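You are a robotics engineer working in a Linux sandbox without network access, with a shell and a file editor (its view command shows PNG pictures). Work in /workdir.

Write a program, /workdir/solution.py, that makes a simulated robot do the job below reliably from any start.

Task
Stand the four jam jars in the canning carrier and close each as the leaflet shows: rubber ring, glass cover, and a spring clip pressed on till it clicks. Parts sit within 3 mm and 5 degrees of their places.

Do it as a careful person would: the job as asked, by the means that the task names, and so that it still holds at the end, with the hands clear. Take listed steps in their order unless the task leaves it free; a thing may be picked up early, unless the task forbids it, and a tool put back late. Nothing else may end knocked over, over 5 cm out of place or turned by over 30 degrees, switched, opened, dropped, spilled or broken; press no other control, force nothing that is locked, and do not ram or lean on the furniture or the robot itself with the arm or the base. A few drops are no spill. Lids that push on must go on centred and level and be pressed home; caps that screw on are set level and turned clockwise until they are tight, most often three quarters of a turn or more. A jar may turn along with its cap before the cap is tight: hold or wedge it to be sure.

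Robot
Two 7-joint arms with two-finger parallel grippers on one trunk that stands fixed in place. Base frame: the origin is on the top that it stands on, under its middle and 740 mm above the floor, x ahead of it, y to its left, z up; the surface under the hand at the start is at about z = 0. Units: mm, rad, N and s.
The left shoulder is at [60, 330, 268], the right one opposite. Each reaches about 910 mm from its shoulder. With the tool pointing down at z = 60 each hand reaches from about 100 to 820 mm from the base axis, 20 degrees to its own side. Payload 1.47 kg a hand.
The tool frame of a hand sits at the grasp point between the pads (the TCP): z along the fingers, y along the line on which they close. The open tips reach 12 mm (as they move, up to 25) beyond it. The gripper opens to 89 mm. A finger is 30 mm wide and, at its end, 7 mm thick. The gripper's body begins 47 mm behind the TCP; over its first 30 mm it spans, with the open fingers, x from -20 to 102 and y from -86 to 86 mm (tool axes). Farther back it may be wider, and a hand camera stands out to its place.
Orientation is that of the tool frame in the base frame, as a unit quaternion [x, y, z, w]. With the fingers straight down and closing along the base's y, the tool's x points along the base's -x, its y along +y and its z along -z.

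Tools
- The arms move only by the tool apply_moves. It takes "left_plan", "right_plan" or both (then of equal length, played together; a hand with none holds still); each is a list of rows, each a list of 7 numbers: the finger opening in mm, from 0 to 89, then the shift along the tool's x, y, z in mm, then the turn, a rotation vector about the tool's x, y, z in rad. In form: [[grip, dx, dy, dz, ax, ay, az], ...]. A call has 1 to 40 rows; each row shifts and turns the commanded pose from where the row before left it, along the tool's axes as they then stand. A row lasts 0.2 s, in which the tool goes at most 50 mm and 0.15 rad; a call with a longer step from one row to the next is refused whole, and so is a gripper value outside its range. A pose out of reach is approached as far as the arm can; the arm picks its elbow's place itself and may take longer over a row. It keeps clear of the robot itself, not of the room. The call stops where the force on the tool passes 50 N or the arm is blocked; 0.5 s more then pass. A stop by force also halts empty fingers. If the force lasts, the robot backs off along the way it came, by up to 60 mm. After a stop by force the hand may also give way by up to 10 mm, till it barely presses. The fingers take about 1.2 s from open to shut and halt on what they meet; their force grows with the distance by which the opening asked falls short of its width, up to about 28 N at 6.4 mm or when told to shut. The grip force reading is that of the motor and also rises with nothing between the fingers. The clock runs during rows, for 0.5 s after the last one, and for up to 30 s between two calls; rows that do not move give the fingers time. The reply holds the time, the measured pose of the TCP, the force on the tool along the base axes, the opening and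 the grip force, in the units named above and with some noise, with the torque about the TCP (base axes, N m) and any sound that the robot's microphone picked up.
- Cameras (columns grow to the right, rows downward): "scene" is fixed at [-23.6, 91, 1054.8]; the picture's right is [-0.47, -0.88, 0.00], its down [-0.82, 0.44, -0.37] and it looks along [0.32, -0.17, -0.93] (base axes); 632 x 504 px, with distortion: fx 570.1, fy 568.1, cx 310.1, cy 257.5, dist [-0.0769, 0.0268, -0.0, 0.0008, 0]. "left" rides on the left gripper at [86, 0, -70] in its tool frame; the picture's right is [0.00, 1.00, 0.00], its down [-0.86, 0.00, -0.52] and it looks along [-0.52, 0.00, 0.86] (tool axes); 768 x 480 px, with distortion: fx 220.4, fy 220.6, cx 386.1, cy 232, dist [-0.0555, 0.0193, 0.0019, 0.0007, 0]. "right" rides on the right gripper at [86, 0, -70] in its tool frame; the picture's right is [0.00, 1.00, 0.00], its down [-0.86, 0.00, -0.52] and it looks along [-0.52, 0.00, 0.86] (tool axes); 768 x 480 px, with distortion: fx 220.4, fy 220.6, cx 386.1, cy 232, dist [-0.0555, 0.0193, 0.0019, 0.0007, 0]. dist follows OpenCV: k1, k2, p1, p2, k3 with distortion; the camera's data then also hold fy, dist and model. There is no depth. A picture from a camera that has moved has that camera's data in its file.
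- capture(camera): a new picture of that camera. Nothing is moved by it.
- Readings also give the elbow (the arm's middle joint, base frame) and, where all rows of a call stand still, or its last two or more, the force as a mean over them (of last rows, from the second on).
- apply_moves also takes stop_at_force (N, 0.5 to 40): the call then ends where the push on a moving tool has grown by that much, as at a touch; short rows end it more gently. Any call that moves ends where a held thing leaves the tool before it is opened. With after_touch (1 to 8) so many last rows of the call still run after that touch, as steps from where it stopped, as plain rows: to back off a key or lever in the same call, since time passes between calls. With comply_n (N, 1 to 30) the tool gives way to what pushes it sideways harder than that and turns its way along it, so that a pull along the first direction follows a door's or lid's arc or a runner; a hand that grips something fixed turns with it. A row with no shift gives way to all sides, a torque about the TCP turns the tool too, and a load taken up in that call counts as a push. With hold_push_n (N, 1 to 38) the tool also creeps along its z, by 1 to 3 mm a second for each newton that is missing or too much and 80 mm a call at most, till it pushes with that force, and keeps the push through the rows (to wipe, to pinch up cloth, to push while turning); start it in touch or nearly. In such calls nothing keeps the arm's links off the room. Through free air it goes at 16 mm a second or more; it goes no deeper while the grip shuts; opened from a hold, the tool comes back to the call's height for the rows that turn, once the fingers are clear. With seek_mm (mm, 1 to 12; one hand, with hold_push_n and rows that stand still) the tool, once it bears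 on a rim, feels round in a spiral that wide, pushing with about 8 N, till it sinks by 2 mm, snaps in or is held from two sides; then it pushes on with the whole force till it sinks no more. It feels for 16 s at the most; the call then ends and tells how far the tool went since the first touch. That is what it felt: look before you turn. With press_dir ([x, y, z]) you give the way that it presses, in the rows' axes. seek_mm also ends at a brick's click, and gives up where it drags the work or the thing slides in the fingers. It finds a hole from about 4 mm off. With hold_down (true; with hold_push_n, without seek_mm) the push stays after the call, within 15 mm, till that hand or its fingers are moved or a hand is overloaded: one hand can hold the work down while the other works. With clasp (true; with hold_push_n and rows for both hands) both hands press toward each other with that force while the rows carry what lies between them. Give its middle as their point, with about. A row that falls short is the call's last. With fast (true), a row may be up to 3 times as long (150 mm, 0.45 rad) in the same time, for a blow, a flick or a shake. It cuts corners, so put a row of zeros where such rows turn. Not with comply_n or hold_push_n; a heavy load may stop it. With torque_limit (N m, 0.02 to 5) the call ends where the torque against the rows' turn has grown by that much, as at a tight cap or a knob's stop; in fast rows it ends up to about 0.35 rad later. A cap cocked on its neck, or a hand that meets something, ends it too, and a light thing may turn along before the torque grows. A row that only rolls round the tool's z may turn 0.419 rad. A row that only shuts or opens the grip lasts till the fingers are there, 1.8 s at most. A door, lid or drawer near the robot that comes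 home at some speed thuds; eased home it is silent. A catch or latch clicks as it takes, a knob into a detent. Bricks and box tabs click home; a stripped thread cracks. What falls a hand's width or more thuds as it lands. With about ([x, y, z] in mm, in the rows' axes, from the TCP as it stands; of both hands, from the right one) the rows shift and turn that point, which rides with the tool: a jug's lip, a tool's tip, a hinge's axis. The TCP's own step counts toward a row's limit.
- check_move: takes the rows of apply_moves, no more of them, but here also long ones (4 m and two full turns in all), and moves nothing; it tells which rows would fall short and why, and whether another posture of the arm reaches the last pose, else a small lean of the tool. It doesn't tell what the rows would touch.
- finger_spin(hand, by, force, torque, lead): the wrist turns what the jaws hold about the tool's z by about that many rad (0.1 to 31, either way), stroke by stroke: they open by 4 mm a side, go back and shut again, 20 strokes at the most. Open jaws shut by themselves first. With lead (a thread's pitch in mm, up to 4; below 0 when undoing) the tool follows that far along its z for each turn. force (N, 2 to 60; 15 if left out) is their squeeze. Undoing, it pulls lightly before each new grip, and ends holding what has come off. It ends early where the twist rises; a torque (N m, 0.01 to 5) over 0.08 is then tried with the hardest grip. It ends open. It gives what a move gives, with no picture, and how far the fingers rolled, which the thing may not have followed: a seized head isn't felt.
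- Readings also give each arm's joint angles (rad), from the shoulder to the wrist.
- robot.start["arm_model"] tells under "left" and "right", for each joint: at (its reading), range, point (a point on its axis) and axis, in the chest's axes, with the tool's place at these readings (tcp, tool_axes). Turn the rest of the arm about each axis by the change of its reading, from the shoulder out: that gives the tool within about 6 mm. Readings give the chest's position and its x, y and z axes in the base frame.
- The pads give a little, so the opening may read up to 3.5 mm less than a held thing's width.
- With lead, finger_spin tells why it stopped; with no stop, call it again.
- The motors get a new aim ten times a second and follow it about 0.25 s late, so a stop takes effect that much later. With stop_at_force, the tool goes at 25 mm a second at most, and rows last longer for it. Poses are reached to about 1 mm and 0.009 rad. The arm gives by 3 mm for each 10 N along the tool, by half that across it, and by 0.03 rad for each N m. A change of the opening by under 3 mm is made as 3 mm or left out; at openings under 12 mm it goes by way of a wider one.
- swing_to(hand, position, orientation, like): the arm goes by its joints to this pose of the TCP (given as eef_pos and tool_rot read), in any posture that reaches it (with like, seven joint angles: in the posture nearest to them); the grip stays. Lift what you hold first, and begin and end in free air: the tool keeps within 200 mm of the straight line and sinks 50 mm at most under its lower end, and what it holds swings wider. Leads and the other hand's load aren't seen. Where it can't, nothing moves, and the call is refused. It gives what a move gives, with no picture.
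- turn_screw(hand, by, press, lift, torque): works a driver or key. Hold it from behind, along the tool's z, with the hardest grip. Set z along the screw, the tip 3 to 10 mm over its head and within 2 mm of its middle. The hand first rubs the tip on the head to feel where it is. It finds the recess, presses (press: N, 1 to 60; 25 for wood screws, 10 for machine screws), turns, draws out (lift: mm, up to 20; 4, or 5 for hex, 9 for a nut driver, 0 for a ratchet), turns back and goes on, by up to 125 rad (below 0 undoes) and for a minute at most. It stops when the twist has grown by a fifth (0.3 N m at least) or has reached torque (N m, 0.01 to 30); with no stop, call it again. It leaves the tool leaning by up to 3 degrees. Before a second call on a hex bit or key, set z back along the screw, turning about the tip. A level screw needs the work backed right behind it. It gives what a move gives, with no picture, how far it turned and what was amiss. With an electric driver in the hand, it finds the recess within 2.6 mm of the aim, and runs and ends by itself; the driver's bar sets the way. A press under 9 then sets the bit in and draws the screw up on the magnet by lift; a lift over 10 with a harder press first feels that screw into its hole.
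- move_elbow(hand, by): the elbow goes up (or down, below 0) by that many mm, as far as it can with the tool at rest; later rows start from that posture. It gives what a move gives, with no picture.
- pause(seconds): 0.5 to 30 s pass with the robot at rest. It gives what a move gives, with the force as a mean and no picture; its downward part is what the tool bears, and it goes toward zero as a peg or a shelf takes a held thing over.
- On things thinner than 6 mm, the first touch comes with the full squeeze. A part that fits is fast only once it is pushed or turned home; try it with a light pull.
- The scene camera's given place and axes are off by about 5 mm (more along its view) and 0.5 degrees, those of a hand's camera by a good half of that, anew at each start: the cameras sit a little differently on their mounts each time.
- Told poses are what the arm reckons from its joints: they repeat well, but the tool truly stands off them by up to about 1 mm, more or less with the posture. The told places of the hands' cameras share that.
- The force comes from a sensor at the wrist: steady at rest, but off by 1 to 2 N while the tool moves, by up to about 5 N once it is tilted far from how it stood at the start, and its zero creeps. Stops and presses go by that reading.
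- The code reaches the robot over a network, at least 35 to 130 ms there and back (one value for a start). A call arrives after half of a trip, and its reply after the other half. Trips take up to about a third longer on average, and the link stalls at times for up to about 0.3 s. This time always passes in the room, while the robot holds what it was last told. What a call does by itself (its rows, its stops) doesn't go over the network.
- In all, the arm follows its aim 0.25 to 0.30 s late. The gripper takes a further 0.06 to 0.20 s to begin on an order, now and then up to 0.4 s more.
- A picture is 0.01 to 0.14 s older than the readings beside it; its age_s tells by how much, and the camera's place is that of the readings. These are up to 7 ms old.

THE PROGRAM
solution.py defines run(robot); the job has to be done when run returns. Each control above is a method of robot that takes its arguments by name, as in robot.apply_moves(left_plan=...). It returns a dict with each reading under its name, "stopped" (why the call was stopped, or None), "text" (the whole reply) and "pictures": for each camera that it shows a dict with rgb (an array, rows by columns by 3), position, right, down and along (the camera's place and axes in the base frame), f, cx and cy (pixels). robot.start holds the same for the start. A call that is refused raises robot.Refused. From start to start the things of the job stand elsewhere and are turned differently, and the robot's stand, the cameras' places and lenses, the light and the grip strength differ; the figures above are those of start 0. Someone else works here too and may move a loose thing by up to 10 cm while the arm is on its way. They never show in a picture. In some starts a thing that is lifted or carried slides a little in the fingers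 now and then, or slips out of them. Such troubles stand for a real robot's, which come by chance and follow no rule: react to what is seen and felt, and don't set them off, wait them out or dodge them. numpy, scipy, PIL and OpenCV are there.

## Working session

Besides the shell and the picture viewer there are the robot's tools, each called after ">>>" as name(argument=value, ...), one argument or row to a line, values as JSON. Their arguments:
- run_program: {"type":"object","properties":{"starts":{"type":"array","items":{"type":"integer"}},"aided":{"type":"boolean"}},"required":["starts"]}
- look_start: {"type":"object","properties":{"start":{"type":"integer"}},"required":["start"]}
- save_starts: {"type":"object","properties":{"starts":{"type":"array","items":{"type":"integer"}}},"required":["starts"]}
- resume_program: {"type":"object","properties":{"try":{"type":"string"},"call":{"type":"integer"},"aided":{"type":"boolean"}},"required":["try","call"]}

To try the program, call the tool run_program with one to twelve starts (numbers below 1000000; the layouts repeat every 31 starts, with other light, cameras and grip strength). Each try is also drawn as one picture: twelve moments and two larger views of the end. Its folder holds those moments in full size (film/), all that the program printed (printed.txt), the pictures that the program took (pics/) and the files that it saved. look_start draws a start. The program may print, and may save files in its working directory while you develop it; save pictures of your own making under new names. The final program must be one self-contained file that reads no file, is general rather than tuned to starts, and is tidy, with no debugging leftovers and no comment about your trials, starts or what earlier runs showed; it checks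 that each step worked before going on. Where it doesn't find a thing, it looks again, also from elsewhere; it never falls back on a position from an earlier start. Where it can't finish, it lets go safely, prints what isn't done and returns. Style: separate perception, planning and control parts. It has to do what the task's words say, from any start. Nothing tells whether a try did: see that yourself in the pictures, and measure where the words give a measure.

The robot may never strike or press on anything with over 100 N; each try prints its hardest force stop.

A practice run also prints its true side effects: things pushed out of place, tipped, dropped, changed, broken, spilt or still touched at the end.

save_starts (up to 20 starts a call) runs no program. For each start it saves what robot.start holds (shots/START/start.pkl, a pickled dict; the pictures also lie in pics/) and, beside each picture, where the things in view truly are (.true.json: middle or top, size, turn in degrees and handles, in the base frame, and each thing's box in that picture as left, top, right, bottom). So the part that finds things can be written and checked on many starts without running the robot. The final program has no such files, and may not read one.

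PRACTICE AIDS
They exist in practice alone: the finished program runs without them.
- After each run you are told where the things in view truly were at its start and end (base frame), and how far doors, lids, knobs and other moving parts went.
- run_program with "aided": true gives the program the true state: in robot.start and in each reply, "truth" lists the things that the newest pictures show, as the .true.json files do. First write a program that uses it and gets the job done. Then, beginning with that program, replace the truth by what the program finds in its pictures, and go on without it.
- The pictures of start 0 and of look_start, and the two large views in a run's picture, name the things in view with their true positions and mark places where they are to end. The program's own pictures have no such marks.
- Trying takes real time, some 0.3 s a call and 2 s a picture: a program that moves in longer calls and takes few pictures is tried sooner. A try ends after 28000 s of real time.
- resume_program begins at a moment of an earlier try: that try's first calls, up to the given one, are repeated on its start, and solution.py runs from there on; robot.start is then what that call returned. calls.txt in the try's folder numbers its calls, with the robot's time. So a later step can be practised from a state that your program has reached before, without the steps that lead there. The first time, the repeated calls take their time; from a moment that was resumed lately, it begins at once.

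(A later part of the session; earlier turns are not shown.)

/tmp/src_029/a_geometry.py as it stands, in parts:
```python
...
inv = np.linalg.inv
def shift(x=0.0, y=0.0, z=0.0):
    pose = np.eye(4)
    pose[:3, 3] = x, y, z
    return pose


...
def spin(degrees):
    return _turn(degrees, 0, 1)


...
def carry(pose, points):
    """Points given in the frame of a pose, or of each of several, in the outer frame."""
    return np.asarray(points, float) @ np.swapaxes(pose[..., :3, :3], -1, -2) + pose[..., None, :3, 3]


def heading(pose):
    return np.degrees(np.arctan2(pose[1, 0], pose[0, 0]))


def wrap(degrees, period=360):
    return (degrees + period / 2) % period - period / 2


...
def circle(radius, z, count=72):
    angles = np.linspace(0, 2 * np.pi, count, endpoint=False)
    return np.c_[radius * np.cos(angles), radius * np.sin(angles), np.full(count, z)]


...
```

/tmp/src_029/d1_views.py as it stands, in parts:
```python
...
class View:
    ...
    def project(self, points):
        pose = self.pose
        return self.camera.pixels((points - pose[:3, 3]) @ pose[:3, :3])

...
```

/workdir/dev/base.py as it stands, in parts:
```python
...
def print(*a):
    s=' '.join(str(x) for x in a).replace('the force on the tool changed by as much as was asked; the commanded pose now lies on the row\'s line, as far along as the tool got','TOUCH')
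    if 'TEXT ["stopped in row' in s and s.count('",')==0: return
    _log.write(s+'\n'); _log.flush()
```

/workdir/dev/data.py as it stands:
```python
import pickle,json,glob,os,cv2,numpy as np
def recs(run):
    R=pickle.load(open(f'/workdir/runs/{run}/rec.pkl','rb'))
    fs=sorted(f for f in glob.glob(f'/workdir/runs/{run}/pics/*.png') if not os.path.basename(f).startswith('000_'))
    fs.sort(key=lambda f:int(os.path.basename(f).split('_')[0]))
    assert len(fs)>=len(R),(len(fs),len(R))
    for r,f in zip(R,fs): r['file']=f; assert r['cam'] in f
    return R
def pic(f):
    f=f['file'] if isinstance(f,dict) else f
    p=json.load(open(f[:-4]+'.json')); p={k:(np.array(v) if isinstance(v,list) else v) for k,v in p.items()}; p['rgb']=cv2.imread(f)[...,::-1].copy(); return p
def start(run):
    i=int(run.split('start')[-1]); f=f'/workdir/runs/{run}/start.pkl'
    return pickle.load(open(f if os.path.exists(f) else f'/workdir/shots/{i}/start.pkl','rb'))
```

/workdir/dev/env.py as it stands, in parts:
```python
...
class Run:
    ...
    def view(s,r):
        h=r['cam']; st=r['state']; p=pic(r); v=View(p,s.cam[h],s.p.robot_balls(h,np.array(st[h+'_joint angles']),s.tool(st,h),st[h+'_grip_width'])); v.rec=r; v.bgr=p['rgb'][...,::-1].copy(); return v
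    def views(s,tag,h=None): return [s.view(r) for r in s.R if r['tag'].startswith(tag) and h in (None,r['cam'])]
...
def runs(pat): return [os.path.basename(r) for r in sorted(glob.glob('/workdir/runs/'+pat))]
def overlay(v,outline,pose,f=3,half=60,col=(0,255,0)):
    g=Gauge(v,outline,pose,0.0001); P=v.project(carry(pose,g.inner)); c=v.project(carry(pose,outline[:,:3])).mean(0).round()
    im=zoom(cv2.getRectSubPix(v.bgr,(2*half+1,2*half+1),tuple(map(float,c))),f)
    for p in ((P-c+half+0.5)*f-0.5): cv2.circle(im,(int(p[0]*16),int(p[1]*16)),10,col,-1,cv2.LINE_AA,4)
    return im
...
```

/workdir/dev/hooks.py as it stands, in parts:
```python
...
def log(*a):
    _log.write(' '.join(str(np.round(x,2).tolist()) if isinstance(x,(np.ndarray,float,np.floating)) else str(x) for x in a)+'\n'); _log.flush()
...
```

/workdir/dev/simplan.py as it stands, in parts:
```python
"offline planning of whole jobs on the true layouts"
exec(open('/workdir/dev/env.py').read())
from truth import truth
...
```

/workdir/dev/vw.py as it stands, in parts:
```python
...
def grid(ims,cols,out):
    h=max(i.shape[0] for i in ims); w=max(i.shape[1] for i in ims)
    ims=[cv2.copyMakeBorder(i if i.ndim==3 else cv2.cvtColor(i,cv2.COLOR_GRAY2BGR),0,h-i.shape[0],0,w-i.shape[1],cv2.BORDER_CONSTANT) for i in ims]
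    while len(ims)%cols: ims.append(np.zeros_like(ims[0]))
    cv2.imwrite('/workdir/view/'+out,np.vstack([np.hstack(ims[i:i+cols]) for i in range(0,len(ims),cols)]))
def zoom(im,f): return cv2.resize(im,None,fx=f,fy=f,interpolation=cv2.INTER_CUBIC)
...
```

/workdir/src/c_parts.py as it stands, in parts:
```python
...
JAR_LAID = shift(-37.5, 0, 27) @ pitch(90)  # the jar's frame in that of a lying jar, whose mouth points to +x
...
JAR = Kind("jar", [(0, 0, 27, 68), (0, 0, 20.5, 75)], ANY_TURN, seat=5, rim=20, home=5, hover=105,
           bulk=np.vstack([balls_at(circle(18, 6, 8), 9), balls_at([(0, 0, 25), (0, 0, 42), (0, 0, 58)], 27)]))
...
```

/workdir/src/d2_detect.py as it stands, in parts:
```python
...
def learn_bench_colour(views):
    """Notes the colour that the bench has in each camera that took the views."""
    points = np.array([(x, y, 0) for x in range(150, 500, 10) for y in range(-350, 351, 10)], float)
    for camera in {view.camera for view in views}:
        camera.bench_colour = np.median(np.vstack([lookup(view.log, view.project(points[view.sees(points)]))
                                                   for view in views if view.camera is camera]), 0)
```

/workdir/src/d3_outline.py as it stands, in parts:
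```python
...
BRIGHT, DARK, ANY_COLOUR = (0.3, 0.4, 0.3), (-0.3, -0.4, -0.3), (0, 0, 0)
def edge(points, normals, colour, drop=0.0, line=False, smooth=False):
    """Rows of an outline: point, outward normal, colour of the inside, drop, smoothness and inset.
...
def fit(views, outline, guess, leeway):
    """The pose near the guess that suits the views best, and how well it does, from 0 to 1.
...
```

```bash
cd /workdir; for s in 170 171 172 173; do echo == $s; grep -hn "TOPPLE\|LYING\|STOCK\|TROUBLE\|EXAM\|MOVE\|GRASP\|HIGH" runs/031_start$s/log.txt | sed "s/, ('ring.*//; s/'name': 'fresh jam jar', //g; s/, 'size': \[54.0, 54.0, 75.0\]//g; s/, 'foot_top_z': [^}]*//g" | cut -c1-170 | head -52; done
```

```text
== 170
65:STOCK True [('jar', 445, 263, 0, 0), ('jar', 398, 471, 0, 0), ('jar', 320, 276, 0, 0), ('jar', 199, 338, 0, 0)
66:TOPPLE left [505.0, 180.0] 105.0
81:GRASP True 54.0
109:HIGH jar -1.37
118:LYING [{'centre': [514.0, 153.0, 27.0], 'yaw': 10.0, 'tilt': 90}]
128:TOPPLE left [190.0, 210.0] 45.0
143:GRASP True 54.0
171:HIGH jar -0.4
180:LYING [{'centre': [514.0, 153.0, 27.0], 'yaw': 10.0, 'tilt': 90}, {'centre': [166.0, 198.0, 27.0], 'yaw': -50.0, 'tilt': 90}]
190:TOPPLE left [265.0, -30.0] 60.0
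206:GRASP True 53.2
232:HIGH jar -1.08
241:LYING [{'centre': [514.0, 153.0, 27.0], 'yaw': 10.0, 'tilt': 90}, {'centre': [250.0, -52.0, 27.0], 'yaw': 148.0, 'tilt': 90}, {'centre': [166.0, 198.0, 27.0], 'yaw': 
291:STOCK True [('jar', 199, 338, 0, 0), ('jar', 267, -57, 0, 0), ('jar', 183, 190, 0, 0), ('jar', 512, 152, 0, 0)
292:MOVE right jar [183.0, 190.0, 0.0] -> seat [404.0, 81.0, 5.0] tilt 0 w 54 cost 0.39 cpu 0.71
325:EXAM JAR [183.0, 190.0] -> LYING_JAR [166.0, 200.0] z 0.0 lean 0.0
326:TROUBLE a jar is not quite where it was seen
330:MOVE left jar [267.0, -57.0, 0.0] -> seat [386.0, -3.0, 5.0] tilt 0 w 54 cost 1.4 cpu 1.04
366:EXAM JAR [267.0, -57.0] -> LYING_JAR [251.0, -54.0] z 0.0 lean 0.0
367:TROUBLE a jar is not quite where it was seen
371:MOVE left jar [512.0, 152.0, 0.0] -> seat [386.0, -3.0, 5.0] tilt 0 w 54 cost 0.43 cpu 0.82
404:EXAM JAR [512.0, 152.0] -> LYING_JAR [526.0, 156.0] z 0.0 lean 0.0
405:TROUBLE a jar is not quite where it was seen
409:MOVE right jar [199.0, 338.0, 0.0] -> seat [404.0, 81.0, 5.0] tilt 0 w 54 cost 2.83 cpu 0.85
427:GRASP True 53.6
486:HIGH jar 0.01
493:MOVE right jarU [166.0, 200.0, 0.0] -> spot [280.0, 285.0, 0.0] tilt 30 w 54 cost 3.51 cpu 4.74
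508:GRASP True 53.2
539:HIGH jar -2.56
545:MOVE right jar [283.0, 285.0, 0.0] -> seat [470.0, -17.0, 5.0] tilt 0 w 54 cost 0.42 cpu 0.35
560:GRASP True 54.0
617:HIGH jar -0.03
624:MOVE right jarU [526.0, 156.0, 0.0] -> spot [295.0, 405.0, 0.0] tilt 30 w 54 cost 4.04 cpu 4.63
640:GRASP True 54.7
658:HIGH jar 8.6
664:MOVE left jar [291.0, 405.0, 0.0] -> seat [386.0, -2.0, 5.0] tilt 0 w 54 cost 1.81 cpu 0.11
685:GRASP True 54.0
726:HIGH jar 13.71
745:HIGH jar 13.61
770:HIGH jar 13.51
791:HIGH jar 13.71
810:HIGH jar 13.51
833:HIGH jar 13.71
852:HIGH jar 13.61
873:HIGH jar 13.51
900:HIGH jar 13.51
903:TROUBLE a jar did not go home in its place
922:HIGH jar 2.01
982:STOCK True [('jar', 262, -55, 0, 0), ('jar', 294, 404, 0, 0)
983:MOVE left jar [262.0, -55.0, 0.0] -> seat [386.0, -3.0, 5.0] tilt 0 w 54 cost 0.98 cpu 0.17
1016:EXAM JAR [262.0, -55.0] -> LYING_JAR [251.0, -54.0] z 0.0 lean 0.0
1017:TROUBLE a jar is not quite where it was seen
== 171
75:EXAM LYING_CLIP [744.0, 222.0] -> LYING_CLIP [743.0, 222.0] z 0.0 lean 0.0
76:STOCK True [('jar', 523, 80, 0, 0), ('jar', 309, -129, 0, 0), ('jar', 269, 172, 0, 0), ('jar', 20, -132, 0, 0)
77:TOPPLE left [175.0, -105.0] -75.0
92:GRASP True 53.3
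117:HIGH jar -0.84
126:LYING [{'centre': [174.0, -78.0, 27.0], 'yaw': -168.0, 'tilt': 90}]
136:TOPPLE left [310.0, -120.0] -60.0
151:GRASP True 52.9
176:HIGH jar -0.32
185:LYING [{'centre': [174.0, -78.0, 27.0], 'yaw': -168.0, 'tilt': 90}, {'centre': [294.0, -99.0, 27.0], 'yaw': 31.0, 'tilt': 90}]
195:TOPPLE right [580.0, 165.0] 45.0
213:GRASP True 54.0
238:HIGH jar -0.22
247:LYING [{'centre': [174.0, -78.0, 27.0], 'yaw': -168.0, 'tilt': 90}, {'centre': [553.0, 152.0, 27.0], 'yaw': 130.0, 'tilt': 90}, {'centre': [294.0, -99.0, 27.0], 'yaw'
322:EXAM CLIP [156.0, -81.0] -> CLIP [159.0, -87.0] z 0.0 lean 0.0
323:STOCK True [('jar', 20, -133, 0, 0), ('jar', 197, -75, 0, 0), ('jar', 304, -95, 0, 0), ('jar', 543, 161, 0, 0)
324:MOVE left jar [304.0, -95.0, 0.0] -> seat [453.0, -193.0, 5.0] tilt 0 w 54 cost 0.48 cpu 0.41
357:EXAM JAR [304.0, -95.0] -> LYING_JAR [294.0, -98.0] z 0.0 lean 0.0
358:TROUBLE a jar is not quite where it was seen
362:MOVE left jar [543.0, 161.0, 0.0] -> seat [453.0, -193.0, 5.0] tilt 0 w 54 cost 0.51 cpu 0.59
395:EXAM JAR [543.0, 161.0] -> LYING_JAR [553.0, 153.0] z 0.0 lean 0.0
396:TROUBLE a jar is not quite where it was seen
400:MOVE left jar [197.0, -75.0, 0.0] -> seat [453.0, -193.0, 5.0] tilt 0 w 54 cost 1.18 cpu 0.45
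437:EXAM JAR [197.0, -75.0] -> LYING_JAR [175.0, -77.0] z 0.0 lean 0.0
438:TROUBLE a jar is not quite where it was seen
442:MOVE left jar [20.0, -133.0, 0.0] -> seat [453.0, -193.0, 5.0] tilt 0 w 54 cost 3.21 cpu 0.56
457:GRASP True 53.6
519:HIGH jar -0.17
526:MOVE left jarU [553.0, 153.0, 0.0] -> spot [580.0, -15.0, 0.0] tilt 30 w 54 cost 3.3 cpu 4.64
541:GRASP True 53.6
566:HIGH jar 1.56
572:MOVE left jar [582.0, -13.0, 0.0] -> seat [512.0, -132.0, 5.0] tilt 0 w 54 cost 0.72 cpu 0.08
587:GRASP True 53.6
646:HIGH jar -0.25
653:MOVE right jarU [294.0, -98.0, 0.0] -> spot [265.0, 120.0, 0.0] tilt 30 w 54 cost 5.86 cpu 3.19
671:GRASP True 54.0
699:HIGH jar -0.63
705:MOVE right jar [262.0, 119.0, 0.0] -> seat [515.0, -252.0, 5.0] tilt 0 w 54 cost 0.53 cpu 0.11
720:GRASP True 53.6
779:HIGH jar -0.44
786:MOVE right jarU [175.0, -77.0, 0.0] -> spot [400.0, -30.0, 0.0] tilt 30 w 54 cost 8.3 cpu 5.43
802:GRASP True 54.0
828:HIGH jar 0.44
834:MOVE right jar [403.0, -31.0, 0.0] -> seat [573.0, -191.0, 5.0] tilt 0 w 54 cost 0.92 cpu 0.14
849:GRASP True 54.0
908:HIGH jar 0.15
915:TROUBLE enough
== 172
65:STOCK True [('jar', 518, 272, 0, 0), ('jar', 394, 34, 0, 0), ('jar', 172, 258, 0, 0), ('jar', 222, 103, 0, 0)
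66:TOPPLE left [190.0, -165.0] -75.0
81:GRASP True 53.9
109:HIGH jar -1.2
118:LYING [{'centre': [177.0, -141.0, 27.0], 'yaw': 17.0, 'tilt': 90}]
128:TOPPLE left [415.0, 30.0] -45.0
143:GRASP True 53.6
168:HIGH jar -0.44
177:LYING [{'centre': [399.0, 54.0, 27.0], 'yaw': 40.0, 'tilt': 90}, {'centre': [177.0, -141.0, 27.0], 'yaw': 17.0, 'tilt': 90}]
187:TOPPLE left [460.0, 195.0] 105.0
202:GRASP True 53.6
229:HIGH jar -1.63
238:LYING [{'centre': [399.0, 54.0, 27.0], 'yaw': 40.0, 'tilt': 90}, {'centre': [456.0, 175.0, 27.0], 'yaw': 24.0, 'tilt': 90}, {'centre': [177.0, -141.0, 27.0], 'yaw': 1
288:STOCK True [('jar', 172, 258, 0, 0), ('jar', 201, -136, 0, 0), ('jar', 400, 50, 0, 0), ('jar', 452, 180, 0, 0)
289:MOVE left jar [201.0, -136.0, 0.0] -> seat [316.0, -201.0, 5.0] tilt 0 w 54 cost 1.4 cpu 0.98
325:EXAM JAR [201.0, -136.0] -> LYING_JAR [178.0, -142.0] z 0.0 lean 0.0
326:TROUBLE a jar is not quite where it was seen
330:MOVE left jar [400.0, 50.0, 0.0] -> seat [316.0, -201.0, 5.0] tilt 0 w 54 cost 0.42 cpu 1.52
363:EXAM JAR [400.0, 50.0] -> LYING_JAR [400.0, 53.0] z 0.0 lean 0.0
364:TROUBLE a jar is not quite where it was seen
368:MOVE left jar [452.0, 180.0, 0.0] -> seat [316.0, -201.0, 5.0] tilt 0 w 54 cost 0.42 cpu 1.26
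401:EXAM JAR [452.0, 180.0] -> LYING_JAR [456.0, 176.0] z 0.0 lean 0.0
402:TROUBLE a jar is not quite where it was seen
406:MOVE right jar [172.0, 258.0, 0.0] -> seat [318.0, -116.0, 5.0] tilt 0 w 54 cost 5.42 cpu 1.04
424:GRASP True 53.9
487:HIGH jar -0.65
494:MOVE right jarU [178.0, -142.0, 0.0] -> spot [250.0, 255.0, 0.0] tilt 30 w 54 cost 1.6 cpu 5.93
509:GRASP True 53.3
534:HIGH jar 1.84
540:MOVE right jar [247.0, 254.0, 0.0] -> seat [401.0, -202.0, 5.0] tilt 0 w 54 cost 0.43 cpu 0.2
555:GRASP True 53.3
620:HIGH jar -0.33
627:MOVE right jarU [400.0, 53.0, 0.0] -> spot [250.0, 255.0, 0.0] tilt 30 w 54 cost 2.95 cpu 6.12
642:GRASP True 53.3
668:HIGH jar 1.17
674:MOVE right jar [247.0, 255.0, 0.0] -> seat [316.0, -200.0, 5.0] tilt 0 w 54 cost 1.04 cpu 0.15
689:GRASP True 52.7
751:HIGH jar -0.68
758:MOVE left jarU [456.0, 176.0, 0.0] -> spot [400.0, 30.0, 0.0] tilt 30 w 54 cost 4.86 cpu 4.81
777:GRASP True 53.9
796:TROUBLE the hand met something on its way down
819:HIGH jar 2.21
865:STOCK True [('jar', 460, 173, 0, 0)
866:MOVE left jar [460.0, 173.0, 0.0] -> seat [403.0, -117.0, 5.0] tilt 0 w 54 cost 1.69 cpu 0.08
901:EXAM JAR [460.0, 173.0] -> LYING_JAR [462.0, 173.0] z 0.0 lean 0.0
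902:TROUBLE a jar is not quite where it was seen
906:MOVE left jarU [462.0, 173.0, 0.0] -> spot [400.0, 30.0, 0.0] tilt 30 w 54 cost 2.5 cpu 2.5
921:GRASP True 53.6
944:HIGH jar 9.41
950:MOVE left jar [405.0, 24.0, 0.0] -> seat [403.0, -117.0, 5.0] tilt 0 w 54 cost 0.67 cpu 0.11
987:EXAM JAR [405.0, 24.0] -> nothing
988:TROUBLE a jar is not where it was seen
== 173
66:STOCK True [('jar', 538, 30, 0, 0), ('jar', 449, -143, 0, 0), ('jar', 447, 25, 0, 0), ('jar', 417, 163, 0, 0)
67:TOPPLE left [490.0, -360.0] -60.0
82:GRASP True 54.0
107:HIGH jar -0.69
116:LYING [{'centre': [473.0, -337.0, 27.0], 'yaw': -147.0, 'tilt': 90}]
126:TOPPLE left [505.0, 105.0] -150.0
138:TROUBLE the hand met something on its way down
142:TOPPLE left [505.0, 105.0] -150.0
167:EXAM JAR [417.0, 163.0] -> JAR [449.0, 216.0] z 0.8 lean 0.0
168:TROUBLE a jar is not quite where it was seen
212:STOCK True [('jar', 449, -143, 0, 0), ('jar', 446, 25, 0, 0), ('jar', 449, 216, 0, 0), ('jar', 468, -337, 0, 0)
213:MOVE right jar [468.0, -337.0, 0.0] -> seat [309.0, -205.0, 5.0] tilt 0 w 54 cost 0.4 cpu 0.59
246:EXAM JAR [468.0, -337.0] -> LYING_JAR [473.0, -337.0] z 0.0 lean 0.0
247:TROUBLE a jar is not quite where it was seen
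251:MOVE left jar [449.0, 216.0, 0.0] -> seat [307.0, -120.0, 5.0] tilt 0 w 54 cost 1.39 cpu 0.67
268:GRASP True 53.6
327:HIGH jar -0.17
334:MOVE left jar [449.0, -143.0, 0.0] -> seat [224.0, -206.0, 5.0] tilt 0 w 54 cost 0.48 cpu 0.21
349:GRASP True 53.6
406:HIGH jar -0.42
413:MOVE left jar [446.0, 25.0, 0.0] -> seat [222.0, -122.0, 5.0] tilt 0 w 54 cost 0.87 cpu 0.15
428:GRASP True 53.6
485:HIGH jar -0.19
492:MOVE left jarU [473.0, -337.0, 0.0] -> spot [370.0, 150.0, 0.0] tilt 45 w 54 cost 4.25 cpu 4.06
507:GRASP True 52.7
535:HIGH jar -1.86
541:MOVE left jar [380.0, 144.0, 0.0] -> seat [308.0, -205.0, 5.0] tilt 0 w 54 cost 0.9 cpu 0.09
556:GRASP True 52.7
617:HIGH jar -0.3
624:TROUBLE enough
```

```bash
cd /workdir && sed -n 371,404p runs/031_start170/log.txt | grep "capture\|see\|tip\|wide" | cut -c1-120; sed -n 624,690p runs/031_start170/log.txt | grep "capture\|see\|tip\|wide\|hand" | cut -c1-120
```

```text
254 capture left work
    see  jar s 0.24 d [0.4, -1.6, 0.0] [0.0, -0.0] err [-2.1, -2.3, 10.5] tilt 90
258 capture left work
261 capture left work
264 capture left work
    see  jar s 0.26 d [12.7, 2.8, 0.0] [0.0, 0.0] err [10.6, 2.1, 10.5] tilt 90
    wide jar s 0.28 d [1.9, 0.1, -2.0] [0.0, 0.0] err [12.5, 2.2, 11.5] tilt 90
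    tip  jar s 0.28 d [0.0, 0.0, 0.0] [0.0, 0.0] err [12.5, 2.2, 11.5] tilt 90
    see  jar s 0.28 d [-0.5, 2.9, 0.0] [0.0, 0.0] err [12.5, 2.2, 10.5] tilt 90
    wide jar s 0.28 d [0.0, 0.0, -2.0] [0.0, 0.0] err [12.5, 2.2, 11.5] tilt 90
    tip  jar s 0.28 d [0.0, 0.0, 0.0] [0.0, 0.0] err [12.5, 2.2, 11.5] tilt 90
    see  jar s 0.25 d [-0.6, 4.6, 0.0] [0.0, -0.6] err [12.3, 3.4, 0.0] yaw 29 tilt 90
    wide jar s 0.26 d [-0.0, -0.0, -2.8] [0.0, -0.0] err [12.3, 3.4, 0.2] yaw 29 tilt 90
    tip  jar s 0.26 d [-0.4, 0.1, -0.1] [1.0, -0.0] err [12.1, 3.4, 0.1] yaw 29 tilt 90
    see  jar s 0.22 d [-1.0, -2.9, 0.0] [0.0, -9.2] err [12.6, 5.8, -0.0] yaw 21 tilt 90
    wide jar s 0.23 d [-0.3, -3.3, -11.4] [0.0, -1.4] err [9.7, 4.3, -8.4] yaw 19 tilt 90
    tip  jar s 0.26 d [-0.2, 0.4, -0.3] [0.2, 0.2] err [9.5, 4.3, -8.8] yaw 20 tilt 90
375 capture right work
    see  jar s 0.28 d [-0.8, 2.5, 0.0] [0.0, -4.9] err [10.8, 1.2, 0.0] yaw 24 tilt 90
377 capture right work
    see  jar s 0.3 d [1.8, 2.2, 0.0] [0.0, -5.3] err [8.0, 1.4, -0.0] yaw 19 tilt 90
379 capture right work
    see  jar s 0.41 d [0.1, -0.0, 0.0] [0.0, 1.0] err [-4.0, -0.5, -0.0] yaw 20 tilt 90
382 capture right work
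    hand jar s 0.46 d [0.6, 0.0, -1.0] [0.0, -0.0] err [-2.1, 2.8, 0.9] yaw 3 tilt 90
    wide jar s 0.55 d [5.7, -1.3, -3.9] [0.0, -0.0] err [-3.3, 8.0, -2.1] yaw 3 tilt 90
    tip  jar s 0.54 d [3.9, -0.8, -3.9] [-0.4, -0.0] err [-2.8, 5.9, -2.1] yaw 3 tilt 90
386 capture right work
    hand jar s 0.41 d [0.2, 0.1, -2.0] [0.0, -0.0] err [0.2, 1.9, 3.8] yaw -26 tilt 178
    wide jar s 0.56 d [4.8, -1.7, -3.1] [0.0, -0.0] err [2.2, 2.5, 8.4] yaw -26 tilt 178
    tip  jar s 0.55 d [3.3, -1.7, -3.1] [-0.1, -0.0] err [2.2, 2.5, 6.9] yaw -6 tilt 178
391 capture right work
    see  jar s 0.34 d [-0.8, 3.6, 0.0] [0.0, 0.0] err [0.3, 3.2, -0.5] tilt 180
401 capture left work
    see  jar s 0.3 d [-3.4, -2.6, 0.0] [0.0, 0.0] err [-2.4, -0.1, -0.5] tilt 180
403 capture left work
    see  jar s 0.31 d [-2.8, -0.9, 0.0] [0.0, 0.0] err [-4.9, -1.8, -0.5] tilt 180
405 capture left work
    see  jar s 0.3 d [-1.0, -0.1, 0.0] [0.0, 0.0] err [-5.8, -2.2, -0.5] tilt 180
408 capture left work
    hand jar s 0.39 d [0.5, 0.2, 1.2] [0.0, 0.0] err [-4.5, -2.9, 1.2] tilt 180
    wide jar s 0.39 d [0.8, 0.2, 1.5] [0.0, 0.0] err [-4.2, -2.8, 1.4] tilt 180
```

```bash
cd /workdir && cat > /tmp/t3.py <<'EOF'
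exec(open('/workdir/dev/env.py').read())
ims=[]
for name in runs('031*'):
    r=Run(name); seen=set()
    for i,x in enumerate(r.R):
        if x['tag'].startswith('near') and (i+1==len(r.R) or r.R[i+1]['tag']!=x['tag']):
            T=[t for t in x['truth'] if 'jar' in t['name'] and t['tilt']>45 and tuple(t['centre']) not in seen]
            for t in T[:1]:
                seen.add(tuple(t['centre']))
                for y in r.R[i-2:i+1]:
                    v=r.view(y); c=v.project(np.array([t['centre']],float))[0].round(); ims.append(zoom(cv2.getRectSubPix(v.bgr,(121,121),tuple(map(float,c))),2)); cv2.putText(ims[-1],'%s:%d'%(name[-3:],y['n']),(3,12),0,0.45,(255,255,255))
grid(ims,6,'a.png')
EOF
python3 /tmp/t3.py
```

```text
(no output)
```

View /workdir/view/a.png

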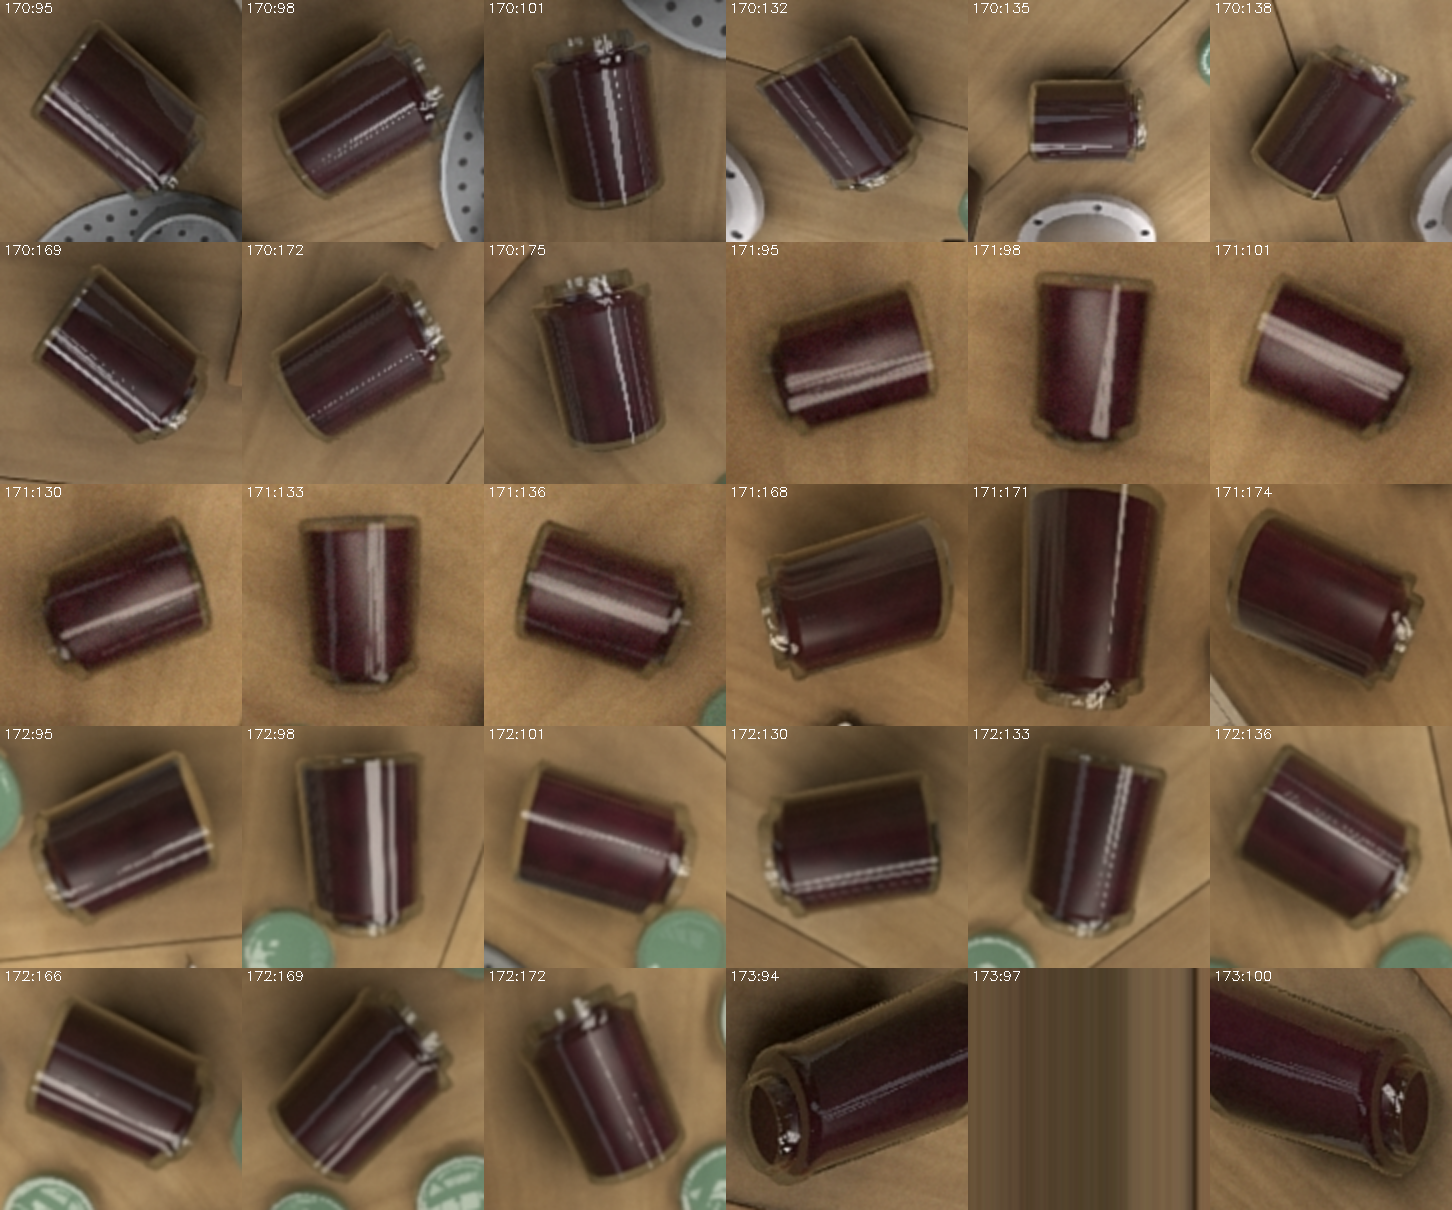

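```bash
cd /workdir && cat > dev/lying.py <<'EOF'
exec(open('/workdir/dev/env.py').read())
import re
def cases():
    "(name, views, true pose (heading rough), first guess)"
    out=[]
    for name in runs('031*'):
        r=Run(name); L=open(f'/workdir/runs/{name}/log.txt').read().split('\n'); known={}; n=0
        for l in L:
            m=re.match(r'(\d+) capture',l)
            if m: n=int(m[1])
            if l.startswith('TOPPLE'): h=float(l.split()[-1])+180
            if l.startswith('LYING'):
                for t in eval(l[6:]):
                    if tuple(t['centre']) not in known:
                        known[tuple(t['centre'])]=p=shift(*t['centre'][:2])@spin(h); i=[x['n'] for x in r.R].index(n)
                        out.append((f'{name[-3:]}:{n}',[r.view(x) for x in r.R[i+1:i+4]],p,None))
            m=re.match(r'EXAM JAR (\[[^\]]*\]) -> LYING',l)
            if m:
                g=np.array(eval(m[1])); i=[x['n'] for x in r.R].index(n); T=[tuple(t['centre']) for t in r.R[i]['truth'] if tuple(t['centre']) in known and np.hypot(*(t['centre'][:2]-g))<40]
                if T and sum(o[3] is not None and o[2] is known[T[0]] for o in out)<1: out.append((f'{name[-3:]}:{n}',[r.view(x) for x in r.R[i-3:i+1]],known[T[0]],shift(*g)))
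        learn_bench_colour(r.views('survey'))
    return out
def laid(rows):
    o=np.vstack(rows); return np.c_[carry(JAR_LAID,o[:,:3]),o[:,3:6]@JAR_LAID[:3,:3].T,o[:,6:]]
def wall(r,zs,c): return np.vstack([edge(circle(r,z,36),circle(1,0,36),c,smooth=True) for z in zs])
def end(r,z,way,c): return edge(circle(r,z),circle(0.7,0.7*way),c)[18:55]
EOF
cat > /tmp/t4.py <<'EOF'
exec(open('/workdir/dev/lying.py').read())
C=cases(); ims=[]
O=laid([wall(24.3,range(5,65,3),DARK),end(24.3,3.5,-1,DARK),end(24.3,65,1,DARK),end(18,70,1,DARK)])
G=laid([wall(27,range(2,68,3),DARK),end(27,0,-1,DARK),end(27,68,1,DARK),end(20.5,75,1,DARK)])
for name,V,p,g in C:
    q,s=fit(V,O,p,(8,8,0,0,0,25)); q2,s2=fit(V,O,q@spin(180),(8,8,0,0,0,5))
    print(name,len(V),(inv(q)@p)[:2,3],round(wrap(heading(q)-heading(p))),round(s,3),round(s2,3),flush=True)
    if name[:3] in('171','173') and g is None: ims+=[overlay(V[1],o,q,f=3,half=78) for o in (O,G)]
grid(ims[:6],3,'a.png')
EOF
python3 /tmp/t4.py
```

```text
170:92 3 [-0.92  0.89] -7 0.314 0.291
170:129 3 [ 0.57 -1.2 ] -6 0.319 0.275
170:166 3 [-1.4  -1.21] -3 0.334 0.315
170:229 4 [0.69 1.26] -5 0.317 0.278
170:248 4 [-1.4 -1.5] -2 0.337 0.296
170:264 4 [-0.94  0.75] -6 0.317 0.29
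171:92 3 [-1.02 -0.6 ] -3 0.376 0.324
171:127 3 [3.11 0.41] 1 0.334 0.346
171:165 3 [-1.22 -1.7 ] -5 0.335 0.336
171:237 4 [2.77 0.52] 2 0.317 0.315
171:253 4 [-0.15 -2.62] -4 0.315 0.284
171:271 4 [-1.39 -0.16] -3 0.348 0.304
172:92 3 [0.35 0.04] 2 0.353 0.305
172:127 3 [ 0.88 -1.  ] -7 0.371 0.326
172:163 3 [-0.9   0.87] 7 0.342 0.309
172:229 4 [ 0.7  -0.03] 2 0.326 0.288
172:245 4 [ 1.18 -0.24] -5 0.366 0.313
172:261 4 [-1.05  1.33] 7 0.345 0.32
173:91 3 [-1.31 -1.29] 3 0.331 0.389
173:180 4 [-1.23 -0.59] 3 0.361 0.291
```

View /workdir/view/a.png

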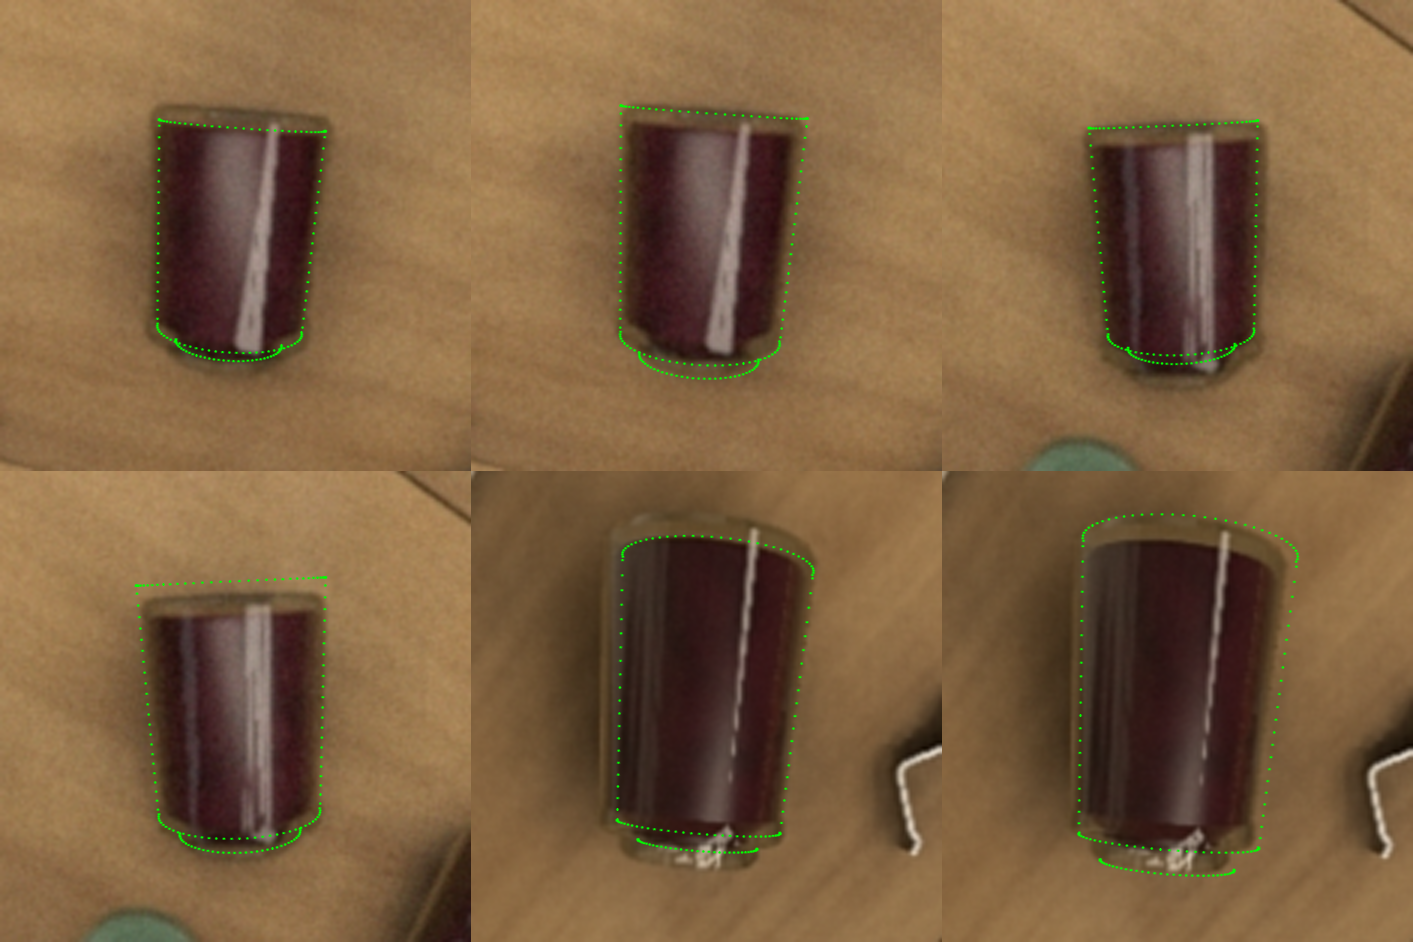

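```bash
cd /workdir; ls; wc -l src/*.py; cat /tmp/t4.py; cat dev/lying.py
```

```text
__pycache__
build.sh
dev
lg
ov
pics
runs
shots
solution.py
src
start0
truth.py
view
   122 src/a_geometry.py
   114 src/b_body.py
   172 src/c_parts.py
   188 src/d1_views.py
   107 src/d2_detect.py
   163 src/d3_outline.py
    74 src/d4_room.py
   152 src/d5_things.py
    73 src/d6_strays.py
   449 src/e_planning.py
   248 src/f_control.py
   412 src/g_job.py
  2274 total
exec(open('/workdir/dev/lying.py').read())
C=cases(); ims=[]
O=laid([wall(24.3,range(5,65,3),DARK),end(24.3,3.5,-1,DARK),end(24.3,65,1,DARK),end(18,70,1,DARK)])
G=laid([wall(27,range(2,68,3),DARK),end(27,0,-1,DARK),end(27,68,1,DARK),end(20.5,75,1,DARK)])
for name,V,p,g in C:
    q,s=fit(V,O,p,(8,8,0,0,0,25)); q2,s2=fit(V,O,q@spin(180),(8,8,0,0,0,5))
    print(name,len(V),(inv(q)@p)[:2,3],round(wrap(heading(q)-heading(p))),round(s,3),round(s2,3),flush=True)
    if name[:3] in('171','173') and g is None: ims+=[overlay(V[1],o,q,f=3,half=78) for o in (O,G)]
grid(ims[:6],3,'a.png')
exec(open('/workdir/dev/env.py').read())
import re
def cases():
    "(name, views, true pose (heading rough), first guess)"
    out=[]
    for name in runs('031*'):
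        r=Run(name); L=open(f'/workdir/runs/{name}/log.txt').read().split('\n'); known={}; n=0
        for l in L:
            m=re.match(r'(\d+) capture',l)
            if m: n=int(m[1])
            if l.startswith('TOPPLE'): h=float(l.split()[-1])+180
            if l.startswith('LYING'):
                for t in eval(l[6:]):
                    if tuple(t['centre']) not in known:
                        known[tuple(t['centre'])]=p=shift(*t['centre'][:2])@spin(h); i=[x['n'] for x in r.R].index(n)
                        out.append((f'{name[-3:]}:{n}',[r.view(x) for x in r.R[i+1:i+4]],p,None))
            m=re.match(r'EXAM JAR (\[[^\]]*\]) -> LYING',l)
            if m:
                g=np.array(eval(m[1])); i=[x['n'] for x in r.R].index(n); T=[tuple(t['centre']) for t in r.R[i]['truth'] if tuple(t['centre']) in known and np.hypot(*(t['centre'][:2]-g))<40]
                if T and sum(o[3] is not None and o[2] is known[T[0]] for o in out)<1: out.append((f'{name[-3:]}:{n}',[r.view(x) for x in r.R[i-3:i+1]],known[T[0]],shift(*g)))
        learn_bench_colour(r.views('survey'))
    return out
def laid(rows):
    o=np.vstack(rows); return np.c_[carry(JAR_LAID,o[:,:3]),o[:,3:6]@JAR_LAID[:3,:3].T,o[:,6:]]
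def wall(r,zs,c): return np.vstack([edge(circle(r,z,36),circle(1,0,36),c,smooth=True) for z in zs])
def end(r,z,way,c): return edge(circle(r,z),circle(0.7,0.7*way),c)[18:55]
```

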